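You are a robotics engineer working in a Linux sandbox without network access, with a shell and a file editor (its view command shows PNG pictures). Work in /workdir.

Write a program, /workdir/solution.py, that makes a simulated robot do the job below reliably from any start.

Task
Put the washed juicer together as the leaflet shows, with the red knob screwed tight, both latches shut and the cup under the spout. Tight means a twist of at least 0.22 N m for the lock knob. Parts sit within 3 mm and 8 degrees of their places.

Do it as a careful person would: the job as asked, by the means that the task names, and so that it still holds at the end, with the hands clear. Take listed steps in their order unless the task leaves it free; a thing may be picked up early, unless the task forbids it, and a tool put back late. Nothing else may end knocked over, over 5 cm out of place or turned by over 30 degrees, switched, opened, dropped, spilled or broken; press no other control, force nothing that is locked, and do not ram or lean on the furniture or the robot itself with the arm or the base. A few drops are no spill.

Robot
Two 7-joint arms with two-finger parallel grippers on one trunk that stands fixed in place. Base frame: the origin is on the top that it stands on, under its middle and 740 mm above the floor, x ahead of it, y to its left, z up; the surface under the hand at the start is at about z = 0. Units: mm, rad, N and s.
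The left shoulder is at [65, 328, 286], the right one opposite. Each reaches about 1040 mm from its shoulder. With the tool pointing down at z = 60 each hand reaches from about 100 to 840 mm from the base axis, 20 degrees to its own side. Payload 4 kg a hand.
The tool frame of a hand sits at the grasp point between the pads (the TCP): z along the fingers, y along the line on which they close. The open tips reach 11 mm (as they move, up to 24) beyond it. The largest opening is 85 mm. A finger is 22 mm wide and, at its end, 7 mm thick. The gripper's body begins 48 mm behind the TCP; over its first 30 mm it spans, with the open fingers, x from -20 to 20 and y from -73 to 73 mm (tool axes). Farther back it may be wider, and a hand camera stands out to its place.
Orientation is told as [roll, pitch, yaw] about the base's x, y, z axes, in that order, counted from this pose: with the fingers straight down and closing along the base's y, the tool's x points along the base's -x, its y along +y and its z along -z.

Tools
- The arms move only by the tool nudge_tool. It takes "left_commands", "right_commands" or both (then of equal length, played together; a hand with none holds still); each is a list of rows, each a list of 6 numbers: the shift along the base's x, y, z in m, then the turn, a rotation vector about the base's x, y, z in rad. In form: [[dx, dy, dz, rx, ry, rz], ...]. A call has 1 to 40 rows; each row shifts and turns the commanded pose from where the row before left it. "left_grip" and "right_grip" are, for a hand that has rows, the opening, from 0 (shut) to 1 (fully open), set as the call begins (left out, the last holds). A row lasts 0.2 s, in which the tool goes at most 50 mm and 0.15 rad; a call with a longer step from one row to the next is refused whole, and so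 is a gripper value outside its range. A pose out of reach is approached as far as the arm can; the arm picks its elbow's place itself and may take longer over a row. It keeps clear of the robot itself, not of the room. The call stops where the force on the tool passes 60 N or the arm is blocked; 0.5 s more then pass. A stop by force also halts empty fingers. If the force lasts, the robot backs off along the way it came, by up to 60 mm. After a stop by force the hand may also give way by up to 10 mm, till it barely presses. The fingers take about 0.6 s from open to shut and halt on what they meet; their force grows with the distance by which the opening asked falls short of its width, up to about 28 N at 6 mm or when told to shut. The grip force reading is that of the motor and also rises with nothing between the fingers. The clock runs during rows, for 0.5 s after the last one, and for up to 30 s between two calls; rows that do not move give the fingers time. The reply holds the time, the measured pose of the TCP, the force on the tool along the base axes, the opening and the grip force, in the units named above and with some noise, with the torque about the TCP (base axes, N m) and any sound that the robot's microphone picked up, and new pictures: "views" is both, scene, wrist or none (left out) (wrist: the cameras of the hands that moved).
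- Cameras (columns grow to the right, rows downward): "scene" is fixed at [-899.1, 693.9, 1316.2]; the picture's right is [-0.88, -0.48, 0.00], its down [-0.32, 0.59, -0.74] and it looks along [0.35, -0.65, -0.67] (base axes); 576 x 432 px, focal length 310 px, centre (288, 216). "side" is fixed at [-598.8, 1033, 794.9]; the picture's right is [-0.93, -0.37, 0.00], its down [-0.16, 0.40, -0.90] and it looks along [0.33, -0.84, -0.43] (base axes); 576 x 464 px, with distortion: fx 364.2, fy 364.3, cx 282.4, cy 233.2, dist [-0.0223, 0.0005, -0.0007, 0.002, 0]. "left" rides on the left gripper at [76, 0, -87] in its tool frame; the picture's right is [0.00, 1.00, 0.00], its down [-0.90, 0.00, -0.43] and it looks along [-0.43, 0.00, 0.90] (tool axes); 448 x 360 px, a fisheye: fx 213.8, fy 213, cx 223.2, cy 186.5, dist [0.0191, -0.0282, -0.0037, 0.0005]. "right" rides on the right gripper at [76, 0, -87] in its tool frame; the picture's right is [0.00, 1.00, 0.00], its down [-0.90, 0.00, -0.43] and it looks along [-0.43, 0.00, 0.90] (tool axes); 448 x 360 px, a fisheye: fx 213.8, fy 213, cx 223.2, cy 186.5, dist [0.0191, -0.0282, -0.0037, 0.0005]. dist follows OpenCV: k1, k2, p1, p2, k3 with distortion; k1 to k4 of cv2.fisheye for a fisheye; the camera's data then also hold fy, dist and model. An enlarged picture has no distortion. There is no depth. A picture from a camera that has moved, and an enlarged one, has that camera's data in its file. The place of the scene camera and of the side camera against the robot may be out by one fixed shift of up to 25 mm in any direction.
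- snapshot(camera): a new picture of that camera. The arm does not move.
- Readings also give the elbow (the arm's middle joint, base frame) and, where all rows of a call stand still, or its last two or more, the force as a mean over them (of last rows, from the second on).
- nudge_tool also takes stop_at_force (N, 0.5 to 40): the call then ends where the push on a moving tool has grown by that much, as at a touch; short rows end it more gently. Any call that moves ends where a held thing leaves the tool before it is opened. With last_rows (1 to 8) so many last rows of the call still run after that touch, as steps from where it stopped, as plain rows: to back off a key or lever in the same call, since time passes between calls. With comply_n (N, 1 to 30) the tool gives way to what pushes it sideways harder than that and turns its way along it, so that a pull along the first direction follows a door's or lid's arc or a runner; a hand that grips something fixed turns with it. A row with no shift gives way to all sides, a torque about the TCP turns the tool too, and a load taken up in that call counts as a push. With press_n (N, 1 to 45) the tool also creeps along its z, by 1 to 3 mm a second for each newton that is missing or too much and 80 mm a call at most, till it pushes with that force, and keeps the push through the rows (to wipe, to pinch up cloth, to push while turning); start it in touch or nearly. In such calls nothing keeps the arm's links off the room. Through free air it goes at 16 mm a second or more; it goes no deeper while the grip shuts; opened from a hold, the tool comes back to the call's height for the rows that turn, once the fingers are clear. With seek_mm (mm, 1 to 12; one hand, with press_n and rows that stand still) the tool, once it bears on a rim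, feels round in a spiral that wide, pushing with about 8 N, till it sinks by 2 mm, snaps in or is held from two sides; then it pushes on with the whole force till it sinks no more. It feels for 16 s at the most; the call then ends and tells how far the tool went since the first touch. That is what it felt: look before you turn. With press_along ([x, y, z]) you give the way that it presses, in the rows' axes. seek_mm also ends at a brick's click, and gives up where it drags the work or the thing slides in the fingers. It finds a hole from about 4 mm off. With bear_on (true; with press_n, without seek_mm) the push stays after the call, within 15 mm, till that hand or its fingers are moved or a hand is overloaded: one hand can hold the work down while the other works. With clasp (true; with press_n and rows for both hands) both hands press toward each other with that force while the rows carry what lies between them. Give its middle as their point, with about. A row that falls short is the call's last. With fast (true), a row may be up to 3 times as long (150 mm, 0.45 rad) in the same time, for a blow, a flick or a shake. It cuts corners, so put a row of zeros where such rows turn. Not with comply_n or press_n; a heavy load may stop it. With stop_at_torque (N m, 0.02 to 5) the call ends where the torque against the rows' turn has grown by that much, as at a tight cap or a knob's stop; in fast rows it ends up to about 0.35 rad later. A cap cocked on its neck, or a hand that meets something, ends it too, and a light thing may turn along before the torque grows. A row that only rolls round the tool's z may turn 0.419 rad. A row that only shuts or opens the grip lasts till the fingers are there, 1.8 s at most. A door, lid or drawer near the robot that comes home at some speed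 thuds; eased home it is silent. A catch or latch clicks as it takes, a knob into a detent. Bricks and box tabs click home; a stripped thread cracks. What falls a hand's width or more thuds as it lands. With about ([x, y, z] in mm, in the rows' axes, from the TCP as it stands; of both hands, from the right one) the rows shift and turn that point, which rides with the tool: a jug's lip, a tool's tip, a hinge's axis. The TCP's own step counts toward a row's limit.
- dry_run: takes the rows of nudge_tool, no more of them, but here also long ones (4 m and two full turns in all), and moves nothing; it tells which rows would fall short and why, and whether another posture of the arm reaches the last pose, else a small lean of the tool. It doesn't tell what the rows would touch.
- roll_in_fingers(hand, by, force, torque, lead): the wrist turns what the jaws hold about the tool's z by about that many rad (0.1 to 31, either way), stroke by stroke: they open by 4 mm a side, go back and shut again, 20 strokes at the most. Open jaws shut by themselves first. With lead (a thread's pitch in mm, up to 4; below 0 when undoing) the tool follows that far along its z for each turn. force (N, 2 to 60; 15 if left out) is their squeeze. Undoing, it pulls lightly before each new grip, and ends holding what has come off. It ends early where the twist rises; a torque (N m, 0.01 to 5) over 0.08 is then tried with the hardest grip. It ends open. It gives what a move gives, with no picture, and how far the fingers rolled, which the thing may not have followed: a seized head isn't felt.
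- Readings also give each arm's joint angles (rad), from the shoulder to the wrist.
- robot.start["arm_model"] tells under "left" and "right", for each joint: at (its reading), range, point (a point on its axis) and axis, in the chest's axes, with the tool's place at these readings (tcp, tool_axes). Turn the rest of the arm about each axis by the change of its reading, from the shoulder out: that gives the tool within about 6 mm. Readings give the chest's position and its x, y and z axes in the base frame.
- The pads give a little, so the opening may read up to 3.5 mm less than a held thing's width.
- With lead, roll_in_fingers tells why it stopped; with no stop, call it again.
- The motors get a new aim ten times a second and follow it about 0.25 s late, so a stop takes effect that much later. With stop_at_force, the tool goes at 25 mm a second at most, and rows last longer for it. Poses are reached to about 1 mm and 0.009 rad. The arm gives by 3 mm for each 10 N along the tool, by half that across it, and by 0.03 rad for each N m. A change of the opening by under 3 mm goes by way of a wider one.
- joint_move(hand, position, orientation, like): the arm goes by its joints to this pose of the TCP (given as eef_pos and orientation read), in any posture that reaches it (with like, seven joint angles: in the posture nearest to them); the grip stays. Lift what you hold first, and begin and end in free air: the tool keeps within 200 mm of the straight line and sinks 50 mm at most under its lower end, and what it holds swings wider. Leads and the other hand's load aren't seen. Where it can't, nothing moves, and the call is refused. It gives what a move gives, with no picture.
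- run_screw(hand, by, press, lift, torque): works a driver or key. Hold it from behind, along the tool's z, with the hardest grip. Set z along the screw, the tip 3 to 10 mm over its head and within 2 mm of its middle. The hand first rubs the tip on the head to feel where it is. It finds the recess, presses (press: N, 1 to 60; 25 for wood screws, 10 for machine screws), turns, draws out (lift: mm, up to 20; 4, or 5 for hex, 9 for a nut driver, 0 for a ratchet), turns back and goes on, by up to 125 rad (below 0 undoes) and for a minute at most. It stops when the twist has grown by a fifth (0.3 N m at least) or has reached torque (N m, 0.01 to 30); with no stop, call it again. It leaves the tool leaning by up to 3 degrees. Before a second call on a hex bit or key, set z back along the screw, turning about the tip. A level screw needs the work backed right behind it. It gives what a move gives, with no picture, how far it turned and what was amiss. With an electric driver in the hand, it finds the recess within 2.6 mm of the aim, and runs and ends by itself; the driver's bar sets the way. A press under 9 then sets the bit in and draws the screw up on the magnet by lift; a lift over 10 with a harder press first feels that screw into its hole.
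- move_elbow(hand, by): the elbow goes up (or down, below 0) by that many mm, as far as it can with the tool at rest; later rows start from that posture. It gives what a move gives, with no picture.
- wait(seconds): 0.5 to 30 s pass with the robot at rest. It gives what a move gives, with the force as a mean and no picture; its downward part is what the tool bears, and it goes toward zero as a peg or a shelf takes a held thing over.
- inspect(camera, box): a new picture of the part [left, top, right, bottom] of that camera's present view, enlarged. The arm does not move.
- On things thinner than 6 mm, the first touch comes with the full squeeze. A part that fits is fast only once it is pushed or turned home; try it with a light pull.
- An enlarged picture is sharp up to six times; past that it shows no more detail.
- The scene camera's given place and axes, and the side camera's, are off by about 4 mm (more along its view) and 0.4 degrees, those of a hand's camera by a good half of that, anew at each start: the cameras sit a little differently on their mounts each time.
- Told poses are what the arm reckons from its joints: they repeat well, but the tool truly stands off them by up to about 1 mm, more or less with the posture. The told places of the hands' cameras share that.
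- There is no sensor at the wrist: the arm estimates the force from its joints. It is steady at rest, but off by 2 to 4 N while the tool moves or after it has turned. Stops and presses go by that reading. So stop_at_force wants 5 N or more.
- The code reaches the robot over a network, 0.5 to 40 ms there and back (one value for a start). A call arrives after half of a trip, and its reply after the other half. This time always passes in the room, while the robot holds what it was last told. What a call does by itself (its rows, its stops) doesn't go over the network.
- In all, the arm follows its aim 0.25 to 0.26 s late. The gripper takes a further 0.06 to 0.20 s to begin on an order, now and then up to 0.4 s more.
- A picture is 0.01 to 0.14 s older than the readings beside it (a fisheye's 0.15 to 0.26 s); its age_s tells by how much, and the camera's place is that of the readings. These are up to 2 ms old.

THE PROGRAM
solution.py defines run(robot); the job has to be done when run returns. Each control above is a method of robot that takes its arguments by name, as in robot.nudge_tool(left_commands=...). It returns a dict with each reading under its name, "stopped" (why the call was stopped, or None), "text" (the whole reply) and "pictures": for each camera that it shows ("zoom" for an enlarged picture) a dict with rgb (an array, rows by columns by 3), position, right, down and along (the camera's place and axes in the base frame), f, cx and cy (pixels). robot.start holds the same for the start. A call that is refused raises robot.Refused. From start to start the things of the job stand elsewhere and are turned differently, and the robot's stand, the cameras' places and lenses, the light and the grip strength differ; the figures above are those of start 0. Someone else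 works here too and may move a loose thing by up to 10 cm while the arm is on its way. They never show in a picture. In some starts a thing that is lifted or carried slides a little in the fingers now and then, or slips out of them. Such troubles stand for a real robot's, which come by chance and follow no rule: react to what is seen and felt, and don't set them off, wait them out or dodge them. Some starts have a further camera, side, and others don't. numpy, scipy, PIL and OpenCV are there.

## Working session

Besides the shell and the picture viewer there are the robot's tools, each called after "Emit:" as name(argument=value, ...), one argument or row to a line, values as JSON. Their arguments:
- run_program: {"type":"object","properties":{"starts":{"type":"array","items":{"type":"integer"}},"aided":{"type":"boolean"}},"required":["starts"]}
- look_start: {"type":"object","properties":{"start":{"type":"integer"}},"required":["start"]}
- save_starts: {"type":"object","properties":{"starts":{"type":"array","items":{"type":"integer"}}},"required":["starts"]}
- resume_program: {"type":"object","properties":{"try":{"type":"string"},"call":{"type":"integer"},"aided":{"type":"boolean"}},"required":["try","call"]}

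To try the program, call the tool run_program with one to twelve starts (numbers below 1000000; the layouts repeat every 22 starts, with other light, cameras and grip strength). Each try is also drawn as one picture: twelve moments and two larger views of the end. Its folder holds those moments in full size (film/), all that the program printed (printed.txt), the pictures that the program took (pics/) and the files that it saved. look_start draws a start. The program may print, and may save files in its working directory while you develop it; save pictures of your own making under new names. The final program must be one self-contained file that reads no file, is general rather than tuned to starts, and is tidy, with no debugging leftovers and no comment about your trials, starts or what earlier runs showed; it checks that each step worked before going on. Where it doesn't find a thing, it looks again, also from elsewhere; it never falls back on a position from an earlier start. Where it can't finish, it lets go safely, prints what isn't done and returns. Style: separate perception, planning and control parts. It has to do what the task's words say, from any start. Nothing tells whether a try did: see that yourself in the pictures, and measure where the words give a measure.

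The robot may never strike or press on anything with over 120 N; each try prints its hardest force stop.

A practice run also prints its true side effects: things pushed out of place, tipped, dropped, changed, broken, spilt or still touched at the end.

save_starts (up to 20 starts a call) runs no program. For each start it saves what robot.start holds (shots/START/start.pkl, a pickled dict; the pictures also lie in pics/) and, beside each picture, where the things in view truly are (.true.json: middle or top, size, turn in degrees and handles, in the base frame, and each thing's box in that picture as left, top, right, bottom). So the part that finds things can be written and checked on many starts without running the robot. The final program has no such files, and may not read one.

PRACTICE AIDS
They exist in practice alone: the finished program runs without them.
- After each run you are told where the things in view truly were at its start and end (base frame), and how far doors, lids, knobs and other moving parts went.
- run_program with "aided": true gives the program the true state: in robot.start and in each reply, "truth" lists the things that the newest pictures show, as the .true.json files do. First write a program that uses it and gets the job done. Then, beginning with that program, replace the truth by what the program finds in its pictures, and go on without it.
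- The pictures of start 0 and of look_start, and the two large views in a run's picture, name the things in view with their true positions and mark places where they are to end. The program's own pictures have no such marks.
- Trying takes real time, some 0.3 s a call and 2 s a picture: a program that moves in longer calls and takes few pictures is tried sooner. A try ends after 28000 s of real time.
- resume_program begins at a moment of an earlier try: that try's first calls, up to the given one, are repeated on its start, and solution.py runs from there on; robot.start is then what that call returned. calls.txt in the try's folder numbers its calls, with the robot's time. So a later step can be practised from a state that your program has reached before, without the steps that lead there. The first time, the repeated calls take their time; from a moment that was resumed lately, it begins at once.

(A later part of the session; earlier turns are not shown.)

```bash
cd /workdir && cat src/f_planning.py
```

```text
from e_search import *

# ======================================================================================
# Planning, part 1: what the arms reach and what they keep clear of
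# ======================================================================================

SWIVELS = np.radians([0, 20, -20, 40, -40, 60, -60])
LEAST_MARGIN = np.array([0.1, 0.1, 0.1, 0.08, 0.1, 0.06, 0.2])
LEAST_BEND = 0.3
MAST_BALLS = np.array([(0, 0, z, 20) for z in range(120, 800, 30)] + [(30, 0, 900, 95)], float)


class Arm:
    """One arm, taken as a ball shoulder, an elbow and a ball wrist."""

    def __init__(self, start, hand):
        model = start["arm_model"][hand]
        chest = frame(start["chest position"], np.array(start["chest axes"]).T)
        self.limits = np.array(model["range"])
        carried, points, axes = chest, [], []
        for reading, point, axis in zip(model["at"], model["point"], model["axis"]):
            points.append(apply(carried, point))
            axes.append(carried[:3, :3] @ axis)
            carried = carried @ frame(point, rot(-reading * unit(axis))) @ shift(*-np.array(point))
        stretched = carried @ frame(model["tcp"], np.array(model["tool_axes"]).T)
        self.signs = np.sign([axis[1] + axis[2] for axis in axes])
        self.shoulder = np.array([*points[0][:2], points[1][2]])
        self.upper, self.fore, self.hand = np.diff([points[1][2], points[3][2], points[5][2], stretched[2, 3]])
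        self.stretched = stretched[:3, :3]

    def bearing(self, point):
        return math.atan2(point[1] - self.shoulder[1], point[0] - self.shoulder[0])

    def postures(self, tools):
        """Joint angles and elbows for each tool pose and each swivel of the elbow."""
        wrist = tools[:, :3, 3] - self.hand * tools[:, :3, 2] - self.shoulder
        span = np.linalg.norm(wrist, axis=1)
        line = unit(wrist)
        side = unit(np.cross(UP, line))
        lift = np.arccos(np.clip((self.upper ** 2 + span ** 2 - self.fore ** 2) / (2 * self.upper * span), -1, 1))
        outward = np.cos(SWIVELS)[:, None] * np.cross(line, side)[:, None] + np.sin(SWIVELS)[:, None] * side[:, None]
        upper = (np.cos(lift)[:, None] * line)[:, None] + np.sin(lift)[:, None, None] * outward
        fore = unit(wrist[:, None] - self.upper * upper)
        heading = np.arctan2(line[:, 1], line[:, 0])[:, None]
        q1 = heading + wrap(np.arctan2(upper[..., 1], upper[..., 0]) - heading, math.pi)
        q2 = np.arctan2(upper[..., 0] * np.cos(q1) + upper[..., 1] * np.sin(q1), upper[..., 2])
        axes = axis_turns(2, q1) @ axis_turns(1, q2)
        fore = np.einsum("nkji,nkj->nki", axes, fore)
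        q3, q4 = np.arctan2(fore[..., 1], fore[..., 0]), np.arccos(np.clip(fore[..., 2], -1, 1))
        axes = axes @ axis_turns(2, q3) @ axis_turns(1, q4)
        rest = np.swapaxes(axes, -1, -2) @ (tools[:, :3, :3] @ self.stretched.T)[:, None]
        q5, q7 = np.arctan2(rest[..., 1, 2], rest[..., 0, 2]), np.arctan2(rest[..., 2, 1], -rest[..., 2, 0])
        q6 = np.arccos(np.clip(rest[..., 2, 2], -1, 1))
        return np.stack([wrap(q1), q2, q3, q4, q5, q6, q7], -1) * self.signs, self.shoulder + self.upper * upper

    def balls(self, tools, elbows):
        """The upper arm, forearm and hand as rows of x, y, z and radius; six, five and seven of them."""
        wrist = tools[..., :3, 3] - self.hand * tools[..., :3, 2]
        camera = tools[..., :3, :3] @ (62, 0, -135) + tools[..., :3, 3]
        tcp = tools[..., :3, 3]
        rows = [(self.shoulder + s * (elbows - self.shoulder), 58) for s in np.linspace(0.15, 1, 6)]
        rows += [(elbows + s * (wrist - elbows), 52) for s in np.linspace(0.2, 1, 5)]
        rows += [(wrist + s * (tcp - wrist), r) for s, r in ((0.17, 48), (0.34, 46), (0.5, 46), (0.66, 50), (0.8, 60), (0.97, 30))]
        rows += [(camera, 48)]
        return np.stack([np.concatenate([np.broadcast_to(p, elbows.shape), np.full(elbows.shape[:-1] + (1,), r)], -1)
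                         for p, r in rows], -2)

    def reach(self, tools, obstacles):
        """For each tool pose: how awkward the best posture is (infinite if there is none), and that posture."""
        angles, elbows = self.postures(tools)
        margin = np.minimum(angles - self.limits[:, 0], self.limits[:, 1] - angles) - LEAST_MARGIN
        margin[..., 3] = np.minimum(margin[..., 3], angles[..., 3] - LEAST_BEND)
        balls = self.balls(tools[:, None], elbows).astype(np.float32)
        room = np.minimum(ball_gap(balls[..., :14, :], obstacles.astype(np.float32)), ball_gap(balls[..., 11:, :], balls[..., :4, :]))
        cost = 1.5 * np.exp(-np.maximum(margin, 0) / 0.15).sum(-1) + 3 * np.exp(-np.maximum(room, 0) / 20) + 1.5 * SWIVELS ** 2
        cost[(margin < 0).any(-1) | (room < 5)] = np.inf
        best = (np.arange(len(tools)), cost.argmin(1))
        return cost[best], angles[best]


def ball_gap(these, those):
    """The narrowest gap between two sets of balls."""
    a, b = these[..., :, None, :], those[..., None, :, :]
    apart = np.sqrt(sum((a[..., k] - b[..., k]) ** 2 for k in range(3)))
    return (apart - a[..., 3] - b[..., 3]).min((-1, -2))


FAR_ENOUGH = 25.0


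def hand_clearance(tools, opening, cloud, enough=FAR_ENOUGH):
    """For each tool pose, the distance from the hand to the nearest point of the cloud, up to `enough`."""
    poses, sizes = (array.astype(np.float32) for array in hand_boxes(round(opening)))
    corners = hand_corners(tools, opening)
    cloud = cloud[cloud[:, 2] > corners[..., 2].min() - enough]
    cloud = cloud[((cloud > corners.min((0, 1)) - enough) & (cloud < corners.max((0, 1)) + enough)).all(1)]
    out = np.full(len(tools), float(enough))
    for k, tool in enumerate(tools):
        x, y, z = inverse(tool)[:3].astype(np.float32) @ np.vstack([cloud.T, np.ones(len(cloud), np.float32)])
        x_, y = np.abs(x), np.abs(y)
        near = (y < 76 + enough) & (z < 25 + enough) & ((x_ < 20 + enough) | ((z < enough - 70) & (x_ < 102 + enough)))
        local = np.column_stack([x[near], y[near], z[near]])
        beyond = np.abs((local - poses[:, None, :3, 3]) @ poses[:, :3, :3]) - sizes[:, None]
        outside = np.maximum(np.maximum(beyond[..., 0], beyond[..., 1]), beyond[..., 2])
        near = outside < enough
        distance = np.linalg.norm(np.maximum(beyond[near], 0), axis=-1) + np.minimum(outside[near], 0)
        out[k] = distance.min(initial=enough)
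    return out


@functools.lru_cache(maxsize=None)
def box_corners(opening):
    half = np.array([apply(pose, CUBE_CORNERS * size) for pose, size in zip(*hand_boxes(opening))])
    return np.concatenate([half, half * (1, -1, 1)], 1).reshape(-1, 3)


def hand_corners(tools, opening):
    """The corners of the hand's boxes at each tool pose; the first 32 are those of the fingers."""
    tools = np.asarray(tools)
    return box_corners(round(opening)) @ np.swapaxes(tools[:, :3, :3], 1, 2) + tools[:, None, :3, 3]


def glide(poses, step=12.0):
    """The poses with more in between, no farther apart than `step` mm or its worth in turning."""
    out = [poses[0]]
    for a, b in zip(poses, poses[1:]):
        distance, angle = gap(a, b)
        count = max(1, math.ceil(max(distance, 320 * angle) / step))
        out += [between(a, b, (k + 1) / count) for k in range(count)]
    return np.array(out)


class Scene:
    """Where things are believed to be."""

    def __init__(self, arms):
        self.arms = arms
        self.things = {"mast": (MAST, np.eye(4))}
        self.things.update({f"{hand} foot": (ARM_FOOT, shift(*arm.shoulder[:2])) for hand, arm in arms.items()})
        self.clutter = np.zeros((0, 3))
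        self.table, self.wall = None, math.inf
        self.idle, self.busy = {}, None
        self.assembly = [MOTOR.name]

    def put(self, part, pose):
        self.things[part.name] = (part.shape, pose)

    def take(self, part):
        self.things.pop(part.name, None)

    def pose(self, part):
        return self.things[part.name][1] if part.name in self.things else None

    def put_latch(self, side, angle):
        name = f"latch {side}"
        self.things[name] = (LATCH, self.pose(MOTOR) @ latch_pose(side, angle))
        self.assembly += [name] * (name not in self.assembly)

    def assembly_shape(self):
        """The juicer as built so far, in the motor unit's frame."""
        back = inverse(self.pose(MOTOR))
        return functools.reduce(Shape.__add__, (shape.moved(back @ pose) for shape, pose in map(self.things.get, self.assembly)))

    def move(self, part, pose):
        """Corrects a part's pose; the motor unit takes along what is built on it."""
        change = pose @ inverse(self.pose(part))
        for name in self.assembly if part is MOTOR else [part.name]:
            shape, old = self.things[name]
            self.things[name] = (shape, frame((change @ old)[:3, 3], rot(rotvec((change @ old)[:3, :3]))))

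    def solids(self, about, without):
        """The triangles of the things around a spot, but for those named."""
        return np.concatenate([shape.solid(pose) for name, (shape, pose) in self.things.items()
                               if name not in without and np.linalg.norm(pose[:2, 3] - about[:2]) < 330] + [np.zeros((0, 3, 3))])

    def seats(self, part):
        """The poses in which the part is home."""
        seat = self.pose(part.mate) @ part.seat
        return [upright(*seat[:3, 3], yaw_of(seat) + angle) for angle in part.turns()]

    def nearest_seat(self, part, pose):
        """The way of being home that is nearest to the pose."""
        seat = min(self.seats(part), key=lambda option: gap(option, pose)[1])
        return seat if part.period else upright(*seat[:3, 3], yaw_of(pose))

    def loose(self):
        """The parts that are not built in yet."""
        return [part for part in PARTS if part.name not in self.assembly]

    def footprints(self):
        return [footprint(*thing) for thing in self.things.values()]

    def mark_out_table(self):
        """Takes what things stand on for the table, and the back of the farthest for the wall."""
        self.table = cv2.convexHull(np.concatenate(self.footprints()))
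        self.wall = float(self.table[..., 0].max()) + 4

    def is_table(self, spot, margin):
        return cv2.pointPolygonTest(self.table, [*map(float, spot)], True) > margin

    def cloud(self, about, reach, without=None, spacing=3.0):
        """Points on everything within `reach` of the spot `about` on the table."""
        clouds = [self.clutter]
        for name, (shape, pose) in self.things.items():
            if name != without and np.linalg.norm(pose[:2, 3] - about[:2]) < reach + 250:
                clouds.append(apply(pose, shape.skin(spacing if shape not in (LEAFLET.shape, MAST, ARM_FOOT) else 8.0)))
        cloud = np.concatenate(clouds)
        return cloud[np.linalg.norm(cloud[:, :2] - about[:2], axis=1) < reach].astype(np.float32)

    def reach(self, hand, tools):
        """Arm.reach, with the mast and the other arm in the way."""
        other = HANDS[1 - HANDS.index(hand)]
        tools = np.asarray(tools).reshape(-1, 4, 4)
        _, first, index = np.unique(np.round(tools.reshape(-1, 16), 2) + 0.0, axis=0, return_index=True, return_inverse=True)
        obstacles = np.concatenate([MAST_BALLS, self.idle[other]])
        cost, angles = map(np.concatenate, zip(*(self.arms[hand].reach(tools[first[k:k + 200]], obstacles)
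                                                 for k in range(0, len(first), 200))))
        return cost[index.ravel()], angles[index.ravel()]

    def room(self, tools, opening):
        """For each tool pose, how far the hand behind its fingers keeps from the table and the wall."""
        corners = hand_corners(tools, opening)[:, 32:]
        return np.minimum(corners[..., 2].min(1) - 3, self.wall - corners[..., 0].max(1))

    def clearance(self, tools, opening, cloud, enough=FAR_ENOUGH):
        return np.minimum(hand_clearance(tools, opening, cloud, enough), self.room(tools, opening))

    def rest_pose(self, hand):
        arm = self.arms[hand]
        bearing = math.copysign(1.25, arm.shoulder[1])
        return frame((*(arm.shoulder + polar(340, bearing))[:2], 380), rot((0, 0, bearing + math.pi / 2)) @ TOOL_DOWN)

    def rest_balls(self, hand):
        tool = self.rest_pose(hand)
        return self.arms[hand].balls(tool, self.arms[hand].postures(tool[None])[1][0, 0])

    def route(self, hand, start, posture, goal, opening, load=None):
        """Tool poses from `start` to `goal` through free air, or None. `load` is a cloud in the tool's frame."""
        cost, goal_posture = self.reach(hand, goal)
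        if not np.isfinite(cost[0]):
            return None
        middle = (start[:3, 3] + goal[:3, 3]) / 2
        cloud = self.cloud(middle, gap(start, goal)[0] / 2 + 450, spacing=8.0)
        tree = cKDTree(cloud)

        def clearance(tools):
            free = self.clearance(tools, opening, cloud)
            if load is not None:
                points = np.array([apply(tool, load) for tool in tools])
                near = tree.query(points, distance_upper_bound=FAR_ENOUGH)[0].min(1)
                free = np.minimum(free, np.minimum(near, points[..., 2].min(1)))
            return free

        at_ends = clearance([start, goal])
        for way in sorted(ways(self.arms[hand], start, goal, goal_posture[0, 6] - posture[6]), key=way_length):
            cost, angles = self.reach(hand, way[1:])
            usable = np.flatnonzero(np.isfinite(cost))
            if len(usable) < len(cost) - usable[0] or usable[0] > 3 or np.abs(np.diff(angles[usable, 6])).max(initial=0) > 2:
                continue
            dense = glide(way, 22)
            from_ends = np.linalg.norm(dense[:, None, :3, 3] - [start[:3, 3], goal[:3, 3]], axis=-1)
            needed = np.minimum((at_ends + 0.15 * from_ends).min(1), 20) - 2
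            if all((clearance(dense[k::5]) > needed[k::5]).all() for k in range(min(5, len(dense)))):
                return way
        return None


def way_length(way):
    steps = np.diff(way[:, :3, 3], axis=0)
    return np.linalg.norm(steps, axis=1).sum() + 0.3 * np.abs(steps[:, 2]).sum()


def ways(arm, start, goal, roll):
    """Ways that swing round the arm's foot, low or high and tight or wide, while the last joint turns by `roll`."""
    ends = (start, goal)
    bearings = np.array([arm.bearing(end[:3, 3]) for end in ends])
    radii = [np.linalg.norm(end[:2, 3] - arm.shoulder[:2]) for end in ends]
    yaws = np.array([yaw_of(end[:3, :3] @ TOOL_DOWN) for end in ends])
    leans = [rotvec(rot((0, 0, -yaw)) @ end[:3, :3] @ TOOL_DOWN) for yaw, end in zip(yaws, ends)]
    expected = bearings[1] - bearings[0] - arm.signs[6] * roll
    yaws[1] = yaws[0] + expected + wrap(yaws[1] - yaws[0] - expected)
    s = np.linspace(0, 1, 21)
    direct = [(None, 1.0)]
    raised = list(itertools.product((0, 50, 100, 170, 250), (0.2, 0.6)))
    for (rise, ramp), bulge, upright_ in itertools.product(direct + raised, (0, 90, -90, 180, -180), (0, 1)):
        if rise is None:
            u, z = s, np.interp(s, (0, 1), (start[2, 3], goal[2, 3]))
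        else:
            top = max(start[2, 3], goal[2, 3]) + rise
            u = np.clip((s - 0.1) / 0.8, 0, 1) if ramp < 0.5 else s
            z = np.interp(s, (0, ramp, max(ramp, 0.8), 1), (start[2, 3], top, top, goal[2, 3]))
        arch = np.sin(math.pi * u)
        places = polar(np.interp(u, (0, 1), radii) + bulge * arch ** 0.7, np.interp(u, (0, 1), bearings), z)
        lean = (leans[0] + np.outer(u, leans[1] - leans[0])) * (1 - upright_ * arch ** 0.7)[:, None]
        way = np.tile(np.eye(4), (len(s), 1, 1))
        way[:, :3, 3] = places + (*arm.shoulder[:2], 0)
        way[:, :3, :3] = rot(np.outer(np.interp(u, (0, 1), yaws), UP)) @ rot(lean) @ TOOL_DOWN
        yield way


# ======================================================================================
# Planning, part 2: grasps
# ======================================================================================

PICK_LIFT = 95.0
CHANGE_OF_HANDS = 0.7
Pick = collections.namedtuple("Pick", "hand grasp opening lift")
Place = collections.namedtuple("Place", "target lead opening")


def tightness(clearance):
    return max(4 * math.exp(-clearance / 2.5) - 0.17, 0) if clearance > 0.7 else math.inf


def best_opening(scene, tools, grasp, spares, around):
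    """The cost and the opening with which the fingers best pass along `tools`."""
    best = (math.inf, FULL_OPENING)
    for spare in sorted({min(spare, grasp.spare) for spare in spares}, reverse=True):
        free = scene.clearance(tools[:1], grasp.width + spare, around, 11)[0] - 1
        if free > 0.7:
            free = min(free, scene.clearance(tools[1:], grasp.width + spare, around, 11).min() - 1)
        best = min(best, (tightness(min(free, spare / 2)), grasp.width + spare))
        if free > spare / 2 - 3 or free < 2 - spare / 2:
            break
    return best


def letting_go(scene, grasp, target, lead, around):
    """The cost of bringing the hand in along `lead` and straight up again, and the opening to let go with."""
    tool = target @ grasp.tool
    out = np.array([shift(z=z) @ tool for z in (0, 9, 20, 36, 60, 90)])
    cost, opening = best_opening(scene, out, grasp, (16, 9, 5), around)
    if np.isfinite(cost) and len(lead) > 1:
        way_in = glide([shift(*offset) @ tool for offset in lead] + [tool], 18)
        cost += tightness(scene.clearance(way_in, grasp.width, around, 11).min() - 1)
    return cost, opening


class Handling:
    """Chooses how a part is taken from where it stands and brought to one of some targets."""

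    def __init__(self, scene, part, pose):
        self.scene, self.part, self.pose = scene, part, pose
        self.grasps = part.grasps
        self.in_part = np.array([grasp.tool for grasp in self.grasps])
        self.around = scene.cloud(pose[:3, 3], 330, without=part.name)
        self.tree = cKDTree(scene.cloud(pose[:3, 3], 280, without=part.name, spacing=8.0))
        self._picks = {}
        tools = pose @ self.in_part
        self.lifts = np.stack([np.broadcast_to(UP, tools[:, :3, 2].shape), -tools[:, :3, 2]], 1) * PICK_LIFT
        self.pick_cost, self.pick_roll = {}, {}
        for hand in HANDS:
            low, angles = scene.reach(hand, tools)
            above = np.repeat(tools[:, None], 2, 1)
            above[..., :3, 3] += self.lifts
            high = scene.reach(hand, above)[0].reshape(-1, 2)
            self.pick_cost[hand] = (low[:, None] + high) / 2 + [[g.cost, g.cost + 0.05] for g in self.grasps]
            self.pick_cost[hand] += CHANGE_OF_HANDS * (hand != scene.busy)
            self.pick_roll[hand] = angles[:, 6]

    def pick(self, index, way):
        """The cost and the opening for one grasp, lifted straight up (way 0) or along the fingers."""
        if (index, way) not in self._picks:
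            offsets = np.array([shift(*share * self.lifts[index, way]) for share in (0, 0.1, 0.22, 0.4, 0.65, 1)])
            tools = offsets @ self.pose @ self.in_part[index]
            cost, opening = best_opening(self.scene, tools, self.grasps[index], (24, 16, 9, 5), self.around)
            if np.isfinite(cost):
                cost += self.scraping(offsets @ self.pose, self.tree)
            self._picks[index, way] = (cost, opening)
        return self._picks[index, way]

    def scraping(self, poses, tree):
        """The cost of the part's own way, which starts at rest."""
        points = np.array([apply(pose, self.part.shape.skin(8.0)) for pose in glide(poses)])
        free = tree.query(points, distance_upper_bound=FAR_ENOUGH)[0].min(1)
        return 0.0 if free.min() > min(free[0] - 1, 8) else tightness(free.min() - 4)

    def best(self, targets, leads, barred=(), upright_only=False):
        """The cheapest (cost, Pick, Place), or None.

        `leads` are (cost, shifts): the part passes those shifts from its target, in order, on its way in.
        """
        targets = np.asarray(targets)
        tools = targets[None] @ self.in_part[:, None]
        around = self.scene.cloud(targets[0, :3, 3], 380, without=self.part.name)
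        entries = []
        for hand, (number, (lead_cost, lead)) in itertools.product(HANDS, enumerate(leads)):
            low, angles = self.scene.reach(hand, tools)
            high = self.scene.reach(hand, shift(*lead[0]) @ tools)[0]
            roll = np.abs(angles[:, 6].reshape(tools.shape[:2]) - self.pick_roll[hand][:, None])
            cost = (((low + high) / 2).reshape(tools.shape[:2]) + 0.04 * roll + lead_cost)[..., None] + self.pick_cost[hand][:, None]
            if upright_only:
                cost[self.in_part[:, 2, 2] > -0.999] = np.inf
            entries += [(cost[at], hand, number, *at) for at in zip(*np.nonzero(np.isfinite(cost)))]
        best, places = None, {}
        for cost, hand, number, index, which, way in sorted(entries):
            if best is not None and cost >= best[0]:
                break
            if (hand, index) in barred:
                continue
            lead, key = leads[number][1], (number, (np.round(tools[index, which], 1) + 0.0).tobytes())
            if key not in places:
                places[key] = letting_go(self.scene, self.grasps[index], targets[which], lead, around)
            cost += places[key][0]
            if np.isfinite(cost) and (best is None or cost < best[0]):
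                pick_cost, opening = self.pick(index, way)
                if np.isfinite(pick_cost) and (best is None or cost + pick_cost < best[0]):
                    best = (cost + pick_cost, Pick(hand, index, opening, self.lifts[index, way]),
                            Place(targets[which], lead, places[key][1]))
        return best

    def relay(self, finish, barred=()):
        """A move to a free spot on the table from which `finish(handling)` finds a good way home, or None."""
        best = None
        for spot in free_spots(self.scene, self.part, self.pose[:3, 3])[:5]:
            stands = [upright(*spot, 0, a) @ shift(*-self.part.middle[:2]) for a in ALL_ROUND[::2]]
            for _ in range(3):
                first = self.best(stands, [(0.0, [UP * 70])], barred)
                if first is None:
                    break
                second = finish(Handling(self.scene, self.part, first[2].target))
                if second is not None and (best is None or first[0] + second[0] < best[0]):
                    best = (first[0] + second[0], *first[1:])
                if not self.part.period or (second is not None and second[0] < 2.5):
                    break
                stands = [stand for stand in stands if gap(stand, first[2].target)[1] > 0.6]
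            if best is not None and best[0] < 5:
                break
        return best


def free_spots(scene, part, origin):
    """Spots on the table where a part that comes from `origin` could stand, the roomiest and handiest first."""
    motor = scene.pose(MOTOR)[:2, 3]
    grid = np.stack(np.meshgrid(np.arange(120, scene.wall - 120, 15), np.arange(-900, 900, 15)), -1).reshape(-1, 2)
    cloud = scene.cloud(motor, 2000, without=part.name, spacing=8.0)
    size = np.linalg.norm(part.shape.skin(8.0)[:, :2] - part.middle[:2], axis=1).max()
    room = cKDTree(cloud[:, :2]).query(grid)[0] - size
    handy = []
    for arm in scene.arms.values():
        distance = np.linalg.norm(grid - arm.shoulder[:2], axis=1)
        handy.append(np.maximum(np.maximum(330 - distance, distance - 580), 0) / 40)
    nearest = np.argmin([np.linalg.norm(motor - arm.shoulder[:2]) for arm in scene.arms.values()])
    cost = (4 * np.exp(-room / 22) + handy[nearest] + 0.15 * np.minimum(handy[1 - nearest], 6)
            + np.linalg.norm(grid - (motor + origin[:2]) / 2, axis=1) / 400)
    spots = []
    for k in np.argsort(cost):
        if room[k] > 15 and scene.is_table(grid[k], 0.7 * size) and all(np.linalg.norm(grid[k] - spot) > 110 for spot in spots):
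            spots.append(grid[k])
            if len(spots) == 6:
                break
    return spots


RELAY_COST = 2.5


def plan_step(scene, part, barred=()):
    """The next move of a part as (Pick, Place, whether that takes it home), or None."""
    motor = scene.pose(MOTOR)
    seats = scene.seats(part)
    leads = [(0.0, [UP * part.hover])]
    if part is DRAWER:
        leads = [((70 - run) / 40, [(0, -run, part.hover), (0, -run, 2.5)]) for run in (70, 45, 25, 8)]
    if part is TIP:
        leads = [(0.0, [(31, 0, part.hover), (31, 0, 0)])]
    leads = [(cost, np.array(shifts, float) @ motor[:3, :3].T) for cost, shifts in leads]
    if part is DRAWER:
        others = Scene(scene.arms)
        others.things = {name: thing for name, thing in scene.things.items() if name not in (MOTOR.name, part.name)}
        tree = cKDTree(others.cloud(motor[:3, 3], 450, spacing=8.0))
        leads = [(cost, lead) for cost, lead in leads[:-1]
                 if tree.query([apply(pose, part.shape.skin(8.0)) for pose in glide([shift(*s) @ seats[0] for s in lead] + seats)]
                               )[0].min() > 9] + leads[-1:]

    def finish(handling, barred=()):
        return handling.best(seats, leads, barred, upright_only=part is KNOB)

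    handling = Handling(scene, part, scene.pose(part))
    direct = finish(handling, barred)
    if direct is None or direct[0] > RELAY_COST + 2:
        relay = handling.relay(finish, barred)
        if relay is not None and (direct is None or relay[0] + RELAY_COST < direct[0]):
            return relay[1], relay[2], False
    return None if direct is None else (direct[1], direct[2], True)


def plan_set_down(scene, hand, tool, part, held, width):
    """Where a hand at `tool` can stand the part that it holds on the table, as a Place, or None."""
    grasp = Grasp(inverse(held), width, 9, 0.0)
    for spot in free_spots(scene, part, tool[:3, 3]):
        stands = np.array([upright(*spot, 0, a) @ shift(*-part.middle[:2]) for a in ALL_ROUND])
        cost = scene.reach(hand, stands @ grasp.tool)[0] + scene.reach(hand, shift(z=70) @ stands @ grasp.tool)[0]
        around = scene.cloud(spot, 330, without=part.name)
        for k in np.argsort(cost)[:min(8, np.isfinite(cost).sum())]:
            tight, opening = letting_go(scene, grasp, stands[k], [UP * 70], around)
            if np.isfinite(tight):
                return Place(stands[k], [UP * 70], opening)
    return None


def plan_latch(scene, side):
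    """The hand and the poses of its shut fingers, in the motor unit's frame, that push a latch home; or None."""
    motor, options = scene.pose(MOTOR), []
    outward, lengthwise = side * motor[:3, 0], motor[:3, 1]
    heads = np.array([apply(motor @ latch_pose(side, angle), LATCH_HEAD) for angle in np.linspace(LATCH_OPEN, -0.02, 8)])
    heads = np.vstack([heads[0] + 9 * outward, heads])
    around = scene.cloud(heads[0], 330, without=f"latch {side}")
    for flip, lean, sway in itertools.product((1, -1), np.radians([0, 12, -12, 25]), np.radians([0, 15, -15, 30, -30])):
        axes = rot(sway * outward) @ rot(lean * side * lengthwise) @ tool_frame((0, 0, 0), -UP, flip * lengthwise)[:3, :3]
        offset = axes @ (math.copysign(PAD_HALF_WIDTH, axes[:, 0] @ outward), 0, 13 - finger_reach(0))
        tools = np.array([frame(head + offset, axes) for head in heads])
        way = np.concatenate([[shift(z=60) @ tools[0]], tools[::3], [shift(z=60) @ tools[-1]]])
        fixed = tightness(scene.clearance(way, 0, around).min() - 2) + (lean / 0.4) ** 2 + (sway / 0.4) ** 2
        options += [(fixed + scene.reach(hand, way)[0].mean() + CHANGE_OF_HANDS * (hand != scene.busy), hand, tools)
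                    for hand in HANDS]
    cost, hand, tools = min(options, key=lambda option: option[0])
    return (hand, inverse(motor) @ tools) if np.isfinite(cost) else None


# ======================================================================================
# Planning, part 3: where to look from
# ======================================================================================


def station(x, y, yaw=math.pi / 2):
    """A tool pose high over the table whose camera looks down on the spot; it leans to see far to the side."""
    lean = np.clip(abs(y) - 760, 0, 160) / 600 * math.copysign(1, y)
    return frame((x, y, 400), rot((lean, 0, 0)) @ rot(UP * yaw) @ TOOL_DOWN)


def survey_rounds(near=None):
    """Lists of stations, each to be used if those before left something unfound."""
    rounds = [[station(310, y) for y in (700, 460, 220, -20, -260, -500, -740, -900)],
              [station(250, y, 1.1) for y in (-880, -620, -380, -140, 140, 340, 580, 860)],
              [station(430, y, 2.0) for y in (700, 440, 180, -80, -340, -600)]]
    if near is not None:
        x, y = np.clip(near[0], 290, 380), np.clip(near[1], -780, 700)
        rounds.insert(0, [station(x, y + aside) for aside in (160, -90)])
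    return rounds
```

```bash
cd /workdir && cat src/c_models.py tools/hooks.py tools/x1.py tools/build.py
```

```text
from b_shapes import *

# ======================================================================================
# Models: the gripper, the fixed surroundings and the parts of the juicer
# ======================================================================================

FULL_OPENING = 85.0
PAD_HALF_WIDTH = 11.0


def finger_reach(opening):
    """How far the fingertips stand beyond the TCP."""
    return math.sqrt(57.15 ** 2 - (opening / 2 - 5.5) ** 2) - 32.6


@functools.lru_cache(maxsize=None)
def hand_boxes(opening):
    """The half of the hand on the tool's +y side, as poses and half sizes of boxes."""
    half, tip = opening / 2, finger_reach(opening)
    elbow = (55 + 7 * min(opening / 40, 1), -67 - 24 * opening / FULL_OPENING)

    def block(x, y, z):
        return shift(*np.mean([x, y, z], 1)), np.ptp([x, y, z], axis=1) / 2

    def link(a, b, half_width, half_thickness):
        along = np.subtract(b, a)
        pose = shift(0, *np.add(a, b) / 2) @ turn(x=-math.atan2(*along))
        return pose, (half_width, half_thickness, np.linalg.norm(along) / 2 + half_thickness / 2)

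    boxes = [block((-11, 11), (half, half + 7), (tip - 38, tip)),
             block((-7.5, 7.5), (half + 7, half + 13), (tip - 42, tip - 6.5)),
             link((half + 6, tip - 43), (half + 27, tip - 50), 14, 6),
             link((13, -81), (half + 7.6, tip - 46), 19, 6.5),
             link((half + 25.5, tip - 50), elbow, 13.5, 7),
             link((30, -100), elbow, 13, 9),
             block((-17, 17), (0, 30), (-70, -49)),
             block((-30, 30), (0, 42), (-100, -70)),
             block((-40, 40), (0, 42), (-135, -100)),
             block((-55, -30), (0, 16), (-126, -85)),
             block((35, 102), (0, 17), (-135, -83)),
             block((30, 86), (0, 47), (-180, -131)),
             block((-46, 46), (0, 46), (-355, -131))]
    return np.array([pose for pose, _ in boxes]), np.array([size for _, size in boxes], float)


@functools.lru_cache(maxsize=None)
def finger_triangles(opening):
    """What the hand hides from its own camera, in the tool's frame."""
    poses, sizes = hand_boxes(opening)
    cube = Shape.box((-1, 1), (-1, 1), (-1, 1)).triangles
    half = np.concatenate([apply(pose, cube * (size + 0.8)) for pose, size in zip(poses[:8], sizes[:8])])
    return np.concatenate([half, half[:, ::-1] * (1, -1, 1)])


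MAST = (Shape.lathe([(51, 0), (51, 62)]) + Shape.box((-110, 72), (-28, 28), (60, 107))
        + Shape.lathe([(19, 100), (19, 800)]))
ARM_FOOT = Shape.lathe([(48, 0), (48, 200), (62, 250), (62, 345)]) + Shape.box((-72, 0), (-38, 38), (0, 95))
TABLE_FRONT = -110.0

Grasp = collections.namedtuple("Grasp", "tool width spare cost")
LEANS = np.radians([0, 10, -10, 20, -20, 30, -30, 42, -42])
ALL_ROUND = np.radians(np.arange(0, 360, 15))


def pinches(centre, closing, width, bite, floor, spare=26.0, cost=0.0, leans=LEANS, along=-UP):
    """Grasps that close on `centre`, with the tips up to `bite` beyond it and never below `floor`.

    The part's own shape lets the fingers open by `spare` more than its `width`.
    """
    out = []
    for side, lean in itertools.product((1, -1), leans):
        lean *= side
        aside = np.clip(lean * 17, -6, 6) if centre[2] - floor < bite + 4 else 0.0
        depth = min(bite, (centre[2] - floor - (PAD_HALF_WIDTH - abs(aside)) * abs(math.sin(lean))) / math.cos(lean))
        tool = tool_frame(centre, along, side * np.asarray(closing, float)) @ turn(y=lean)
        tool = tool @ shift(aside, 0, depth - finger_reach(width))
        out.append(Grasp(tool, width, min(spare, FULL_OPENING - width), cost + (lean / 0.45) ** 2))
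    return out


def across(height, width, bite, floor, angles=ALL_ROUND[:12], **more):
    """Grasps across the axis of a part that stands on it."""
    return [g for a in angles for g in pinches((0, 0, height), polar(1, a), width, bite, floor, **more)]


GREY, GREEN, RED, ORANGE = (0.005, 0.02), (-0.11, 0.15), (0.33, 0.02), (0.32, 0.1)


class Part:
    """A loose part. Its origin is at the middle of its foot; `seat` is its place in the frame of its `mate`.

    period: the turn after which it fits again, 0 for a round part
    hover, mouth: from how high it comes to its seat, and how far from home it begins to fit closely
    play: how far it may stay out of its seat along x, y and z if it is not home
    push: the force that presses it home
    squeeze: by how much the fingers close past its width
    tint, badge: its colour (see View.tint), and the piece that has it, if that is not the whole
    """

    def __init__(self, name, shape, grasps=(), mate=None, seat=(0, 0, 0), period=2 * math.pi, hover=0.0, mouth=0.0,
                 play=(0.8, 0.8, 5), push=12.0, squeeze=FULL_OPENING, tint=GREY, badge=None):
        self.name, self.shape, self.grasps, self.mate = name, shape, list(grasps), mate
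        self.seat, self.period, self.hover, self.mouth = shift(*seat), period, hover, mouth
        self.play, self.push, self.squeeze = np.array(play, float), push, squeeze
        self.tint, self.badge = tint, badge or shape
        corners = shape.triangles.reshape(-1, 3)
        self.middle = (corners.min(0) + corners.max(0)) / 2
        self.radius = np.linalg.norm(corners - self.middle, axis=1).max()
        self.height = corners[:, 2].max()
        self.box = self.middle + CUBE_CORNERS * (corners.max(0) - self.middle)

    def turns(self):
        """The turns about its axis that leave it looking the same."""
        return np.arange(0, 2 * math.pi - 0.01, self.period) if self.period else ALL_ROUND


def motor_shape():
    def wall(radius):
        corner = polar(radius, np.linspace(-math.acos(42 / radius), 0, 9))[:, :2] - (0, 80)
        return np.vstack([corner, stadium(radius, 80)[:SIDES // 2 + 1], corner[::-1] * (-1, 1)])

    deck = Shape.prism(np.vstack([wall(69.5), [(-42, -80), (42, -80)]]), 9, 95).showing(
        lambda x, y, z: (np.abs(x) < 42.1) & (y < -79))
    shaft = Shape.loft([ring(hexagon(12), 112), ring(hexagon(12), 128.4), ring(hexagon(9.6), 130)])
    return (deck + Shape.prism(np.vstack([wall(72), wall(69.5)[::-1]]), 5, 100).showing(lambda x, y, z: z > 6)
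            + Shape.lathe([(72, 5), (72, 9)], 80).showing(lambda x, y, z: (z < 6) | ((np.abs(x) < 42) & (y < 0)))
            + Shape.lathe([(20, 94), (20, 112.7), (18, 114.7)]) + shaft + Shape.lathe([(3.9, 125), (3.9, 143), (2.9, 144)])
            + Shape.lathe([(36, 0), (36, 11), (33, 11), (33, 8)]).moved(shift(COASTER))
            + Shape.box((-88, 88), (-87, -49), (43, 57)).plain() + Shape.box((-14, 14), (60, 79), (28, 52)).plain())


def bowl_shape():
    wall = Shape.lathe([(68, 0), (68, 8), (72, 8), (72, 45), (69.8, 45), (69.8, 6.3), (65, 6.3), (65, 0)], 80, hollow=True)
    well = Shape.lathe([(58.7, 0), (58.7, 20.5), (56, 20.5), (56, 3), (20.9, 3), (20.9, 0)], hollow=True)
    spout = Shape.lathe([(11, 71), (11, 84.5), (8, 84.5), (8, 107), (7, 108)]).moved(shift(z=20) @ turn(y=math.pi / 2))
    return (wall.showing(lambda x, y, z: (z > 7) | (np.hypot(x, y - np.clip(y, -80, 0)) > 66))
            + well.showing(lambda x, y, z: (z > 2) | (np.hypot(x, y) < 30))
            + Shape.box((-30, 30), (-131.8, -85), (2.9, 3)).showing(lambda x, y, z: z > 2.95)
            + spout.showing(lambda x, y, z: x > 72) + Shape.lathe([(66, 0.5), (66, 1.5)], 80).plain())


def cover_shape():
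    dome = [(54.5 + 17.5 * math.cos(a), 15 + 24.5 * math.sin(a)) for a in np.linspace(0, 1.5, 7)]
    chute = Shape.lathe([(29.1, 32), (29.1, 64), (26.5, 64), (26.5, 80), (23.4, 80), (23.4, 32)], hollow=True, clear=True)
    lug = Shape.box((69.3, 80), (-80, -56), (6, 15.5))
    return (Shape.lathe([(67, 0), (67, 5.9), (71.9, 6)] + dome, 80, clear=True, smooth=True)
            + chute.showing(lambda x, y, z: (z > 33) | (np.hypot(x, y) < 25)) + lug + lug.moved(shift(-149.3)))


def cup_shape():
    rim = [(28.35 + 1.17 * math.cos(a), 79.5 + 1.17 * math.sin(a)) for a in np.linspace(-1.57, 4.19, 12)]
    floor = Shape.lathe([(23, 2.9), (23, 3)], clear=True).showing(lambda x, y, z: z > 2.95)
    return Shape.lathe([(23.1, 0), (28.5, 79)], clear=True, smooth=True) + floor + Shape.lathe(rim, hollow=True, smooth=True)


def drawer_shape():
    outer, inner = rounded(39.8, 32, 3.7), rounded(37.3, 29.5, 1.3)
    return (Shape.loft([ring(outer, 0), ring(outer, 78), ring(inner, 78), ring(inner, 3)], clear=True)
            + Shape.pebble((0, -44.5, 47.5), (24, 27, 16), 2.5))


def coupling_shape():
    flange, outer, top, hole = stadium(19.6), *(hexagon(flats, SIDES) for flats in (24.2, 21.6, 13))
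    return Shape.loft([ring(flange, 0), ring(flange, 4), ring(outer, 4), ring(outer, 14.5), ring(top, 16),
                       ring(hole, 16), ring(hole, 0)], hollow=True)


def basket_shape():
    profile = [(31.5, 0), (31.5, 2), (51.4, 34), (54.4, 34), (54.4, 38), (50.4, 38), (50.4, 34), (30, 3), (18.1, 3), (18.1, 12)]
    hole = hexagon(25.5, SIDES)
    return Shape.loft([ring(stadium(r), z) for r, z in profile] + [ring(hole, 12), ring(hole, 0)], hollow=True)


COASTER = 107.0
HEX = math.pi / 3
ARROW = Shape.prism([(-5, -4.75), (7.9, 0), (-5, 4.75)], 24, 25.21).showing(lambda x, y, z: z > 25)
MOTOR = Part("motor unit", motor_shape())
DRAWER = Part("pulp drawer", drawer_shape(),
              pinches((0, -49, 47.5), (1, 0, 0), 24, 8, 20, leans=np.radians([20, 30, 42, 55]))
              + pinches((0, -30.7, 68), (0, 1, 0), 2.5, 10, 57.5, cost=0.2)
              + across(70, 64, 12, 58, angles=[math.pi / 2], cost=0.2)
              + [g for side in (1, -1) for g in pinches((38.5 * side, 0, 68), (1, 0, 0), 2.5, 12, 50, cost=0.4)],
              MOTOR, (0, -112.6, 9.7), hover=100, play=(1.5, 5, 0.5), push=8, tint=GREEN)
CUP = Part("cup", cup_shape(), across(72, 58, 12, 50), MOTOR, (COASTER, 0, 8), period=0, hover=110, mouth=6,
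           play=(4, 4, 0.5), push=0, squeeze=2.5, tint=None)
BOWL = Part("bowl", bowl_shape(),
            pinches((0, -57.3, 13), (0, 1, 0), 3, 9, 5) + pinches((-70.9, -40, 33), (1, 0, 0), 2.5, 14, 12, 13, cost=1.5),
            MOTOR, (0, 0, 95), hover=65, mouth=21, tint=GREEN)
TIP = Part("spout tip", Shape.pebble((0, 0, 12.6), (33, 25, 25.2), 4.3) + ARROW,
           pinches((0, 0, 12.6), (0, 1, 0), 25, 9, 3) + pinches((0, 0, 12.6), (1, 0, 0), 33, 9, 3, cost=0.2),
           BOWL, (101, 0, 7.5), hover=60, mouth=24, play=(5, 0.8, 0.8), tint=GREEN, badge=ARROW)
COLLAR = Part("seal collar", Shape.lathe([(28, 0), (28, 9), (25.1, 15), (20.7, 15), (20.7, 1.5), (22.2, 0)], hollow=True),
              across(6, 56, 5, 1.8), MOTOR, (0, 0, 98), period=0, hover=62, mouth=18, tint=ORANGE)
COUPLING = Part("coupling", coupling_shape(), across(10, 24.2, 5, 5.5, angles=np.arange(3) * HEX),
                MOTOR, (0, 0, 114.3), period=HEX, hover=45, mouth=16)
BASKET = Part("basket", basket_shape(), across(8, 36.2, 4, 4.5, spare=6, leans=LEANS[:5])
              + [g for a in ALL_ROUND for g in pinches(polar(50.5, a, 32), polar(1, a, -0.66), 4, 11, 10, cost=2,
                                                       along=-polar(0.66, a, 1), leans=LEANS[:5])],
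              COUPLING, (0, 0, 4), period=HEX, hover=42, mouth=13, push=0)
KNOB = Part("lock knob", Shape.lathe([(14, 0), (14, 21), (13, 22), (5.5, 22), (5.5, 21.5)]),
            across(13, 28, 9, 3), MOTOR, (0, 0, 130), period=0, hover=42, mouth=14, push=5, tint=RED)
COVER = Part("cover", cover_shape(), across(54, 58.2, 9, 43, angles=np.radians([75, 90, 105])),
             BOWL, (0, 0, 39), hover=42, mouth=8, tint=None)
DISH = Part("feed dish", Shape.lathe([(30.6, 0), (30.6, 11), (52, 14.4), (55.1, 30), (52.5, 30), (49.8, 18),
                                      (27.3, 15.4), (27.3, 0)], hollow=True),
            [g for a in ALL_ROUND for g in pinches(polar(52.7, a, 25), polar(1, a, -0.2), 2.6, 6, 19.5,
                                                   along=-polar(0.2, a, 1), leans=LEANS[:7])],
            COVER, (0, 0, 64), period=0, hover=34, mouth=17, push=0, tint=GREEN)
PUSHER = Part("pusher", Shape.lathe([(20.2, 0), (22.2, 2), (22.2, 55), (28.8, 55), (28.8, 58.5), (27.5, 60), (14, 60),
                                     (14, 83), (11, 86)]),
              across(73, 28, 10, 62), COVER, (0, 0, 28), period=0, hover=85, mouth=56, push=8)
PARTS = (DRAWER, CUP, BOWL, TIP, COLLAR, COUPLING, BASKET, KNOB, COVER, DISH, PUSHER)
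LEAFLET = Part("leaflet", Shape.prism([(-96.5, 0), (96.5, 0), (96.5, 265)], -210, 210)
               .moved(frame(rotation=[[0, 0, 1], [1, 0, 0], [0, 1, 0]]))
               .showing(lambda x, y, z: np.abs(z - (y + 96.5) * 265 / 193) < 1), tint=None)

LATCH = (Shape.box((-0.3, 3.3), (-12.6, 12.6), (0, 104)) + Shape.pebble((-2.6, 0, 105.7), (13.2, 26, 9), 1.5)
         + Shape.pebble((7, 0, 107), (8, 26, 6.2), 1.5))
LATCH_HEAD = (10.8, 0, 109)
LATCH_OPEN = math.radians(30)


def latch_pose(side, angle):
    """The latch on the motor unit's +x (side 1) or -x side (side -1), standing off by `angle`."""
    return shift(0, -68, 50) @ turn(z=0 if side > 0 else math.pi) @ shift(83) @ turn(y=angle)
# ---- dev hooks
import sys, time, pickle, json, glob, traceback, re, resource
cv2.setNumThreads(1)
np.set_printoptions(precision=2, suppress=True, linewidth=200)
NAMES={'juicer motor unit':(MOTOR,(-28,36.5)),'juice bowl':(BOWL,(-18,40)),'pulp drawer':(DRAWER,(0,13)),'tasting cup':(CUP,(0,0)),'lock knob':(KNOB,(0,0)),'drive coupling':(COUPLING,(0,0)),'mesh basket':(BASKET,(0,0)),'food pusher':(PUSHER,(0,0)),'seal collar':(COLLAR,(0,0)),'feed dish':(DISH,(0,0)),'spout tip':(TIP,(0,0)),'juicer cover':(COVER,(0,40))}
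TRUE_NAME={p.name:(n,o) for n,(p,o) in NAMES.items()}
class DEV: truth={}; log=None; calls=0; clock=0; n=0; job=None
class Proxy:
    def __init__(s,r): s._r=r; s.start=r.start; s.Refused=r.Refused; s._see(r.start)
    def _see(s,r):
        for t in r.get('truth',[]): DEV.truth[t['name']]=dict(t,call=DEV.calls)
        DEV.clock=r.get('clock',DEV.clock)
    def __getattr__(s,n):
        def f(**k):
            a={x:(f'{len(v)}rows sum{np.round(np.sum(v,0)*[1e3,1e3,1e3,1,1,1],2).tolist()}' if x.endswith('commands') else np.round(v,2).tolist() if not isinstance(v,str) else v) for x,v in k.items()}
            try: r=getattr(s._r,n)(**k)
            except s.Refused as e:
                DEV.calls+=1; DEV.log.write(f'      . {DEV.calls} {n} {a} REFUSED {e}\n'); raise
            DEV.calls+=1; s._see(r)
            h=k.get('hand') or ('left' if 'left_commands' in k else 'right')
            extra={x:v for x,v in r.items() if x not in('text','pictures','truth','clock') and not x.startswith(('left_','right_','chest')) and v is not None}
            rd='' if h+'_eef_pos' not in r else f"p{np.array(r[h+'_eef_pos'])} F{np.array(r[h+'_contact_force'])} T{np.array(r[h+'_ft_torque'])} w{r[h+'_width']} q{np.array(r[h+'_joint angles'])}"
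            if n=='inspect': extra=''
            DEV.log.write(f'      . {DEV.calls} t{DEV.clock} {n} {a} {rd} {extra}\n'); DEV.log.flush()
            return r
        return f
def true_err(part,pose):
    n,off=TRUE_NAME.get(part.name,(0,0)); t=DEV.truth.get(n)
    if t is None: return ''
    c=apply(pose,(-off[0],-off[1],t['size'][2]/2)); y=wrap(yaw_of(pose)-math.radians(t['yaw']),part.period) if part.period else 0
    return f"err{c-t['centre']} yaw{math.degrees(y):.1f} tilt{math.degrees(tilt_of(pose)):.1f}/{t['tilt']} age{DEV.calls-t['call']}"
def note(*w):
    out=[]; part=None
    for x in w:
        if isinstance(x,Part): part=x; out.append(x.name)
        elif isinstance(x,Finding): out.append(f"#{DEV.n} at{x.pose[:3,3]} s{x.score:.2f} n{x.points} {true_err(part,x.pose) if part else ''}")
        elif isinstance(x,float): out.append(f'{x:.3f}')
        else: out.append(str(x).replace('\n',' '))
    DEV.log.write(f'[{DEV.calls} t{DEV.clock:.0f} c{time.process_time():.0f}] '+' '.join(out)+'\n'); DEV.log.flush()
def overlay(v,shape,pose,others):
    im=v.rgb.copy(); t=Trace(v,shape,pose,others)
    if len(t):
        for p,s in zip(t.drawn(pose)[1],t.support(pose)): im[int(round(p[1])),int(round(p[0]))]=(0,255,255) if s>.5 else (255,0,255)
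    return im
def pack(v): return dict(png=cv2.imencode('.png',v.rgb)[1],f=v.f,cx=v.centre[0],cy=v.centre[1],told=v.told,mount=v.mount.copy(),blockers=v.blockers.astype(np.float32))
_locate=locate
def locate(views,shape,pose,span,swing,loose,others=None,about=None):
    r=_locate(views,shape,pose,span,swing,loose,others,about)
    if sys._getframe(2).f_code.co_name in('<listcomp>','recognise'): return r
    return keep(r,views,shape,pose,others,span,swing,loose,about)
_seated=locate_seated
def locate_seated(views,part,seat,others): return keep(_seated(views,part,seat,others),views,part.shape,seat,others)
_scan=Lookout.scan
def scan(self,st):
    V=_scan(self,st); pickle.dump(dict(views=[pack(v) for v in V],truth=DEV.truth,things={n:p for n,(s,p) in self.scene.things.items()},assembly=self.scene.assembly),open(f'scan{DEV.calls:04d}.pkl','wb')); return V
Lookout.scan=scan
def keep(r,views,shape,pose,others,span=0,swing=0,loose=None,about=None):
    DEV.n+=1
    os.makedirs('fits',exist_ok=True)
    name=[p.name for p in PARTS+(MOTOR,) if p.shape is shape]
    pickle.dump(dict(views=[pack(v) for v in views],shape=name[0] if name else vars(shape),pose=pose,span=span,swing=swing,loose=loose,others=None if others is None else others.astype(np.float32),about=about,result=tuple(r),truth=DEV.truth,
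        caller=sys._getframe(1).f_code.co_name,things={n:p for n,(s,p) in DEV.job.scene.things.items()},tools={n:(h.tool,h.width) for n,h in DEV.job.arms.hands.items()}),open(f'fits/{DEV.n:03d}.pkl','wb'))
    for k,v in enumerate(views): cv2.imwrite(f'fits/{DEV.n:03d}{"abcdefgh"[k%8]}.png',overlay(v,shape,r.pose,others)[...,::-1])
    return r
def tpose(t,off=(0,0)): return upright(*t['centre'][:2],0,math.radians(t['yaw']))@shift(*off)
def saved_truth(s):
    T={}
    for f in glob.glob(f'/workdir/shots/{s}/pics/*.true.json'):
        for t in json.load(open(f))['things']: T[t['name']]=t
    return T
def start_number(): return int(os.getcwd().split('start')[-1].split('_')[0])
def dev_run(robot,body):
    DEV.log=open('log.txt','w'); robot=Proxy(robot); t0=time.time()
    try:
        DEV.job=job=Job(robot); body(job)
    except Exception as e:
        DEV.log.write(traceback.format_exc()); print('EXC',repr(e)[:150])
    print(f'clock {DEV.clock:.0f} real {time.time()-t0:.0f} cpu {time.process_time():.0f} mem {resource.getrusage(0).ru_maxrss>>10}')
def run(robot): dev_run(robot,Job.work)
"""python3 tools/build.py [hook file]  -> solution.py"""
import sys,glob,re
out=[]
for f in sorted(glob.glob('/workdir/src/[a-z]_*.py')):
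    s=re.sub(r'^from [a-z]_\w+ import \*\n','',open(f).read(),flags=re.M).strip('\n'); out.append(s)
s='\n\n\n'.join(out)+'\n'
if len(sys.argv)>1:
    s="import os\nos.environ['OMP_NUM_THREADS']=os.environ['OPENBLAS_NUM_THREADS']='1'\n"+s
    for h in sys.argv[1:]: s+='\n\n'+open(f'/workdir/tools/{h}.py').read()
else:
    s=re.sub(r'^def note\(.*\n    pass\n\n\n','',s,flags=re.M)
    s=re.sub(r'^ *note\(.*\n','',s,flags=re.M)
open('/workdir/solution.py','w').write(s); compile(s,'solution.py','exec'); print(len(s.splitlines()),'lines')
```

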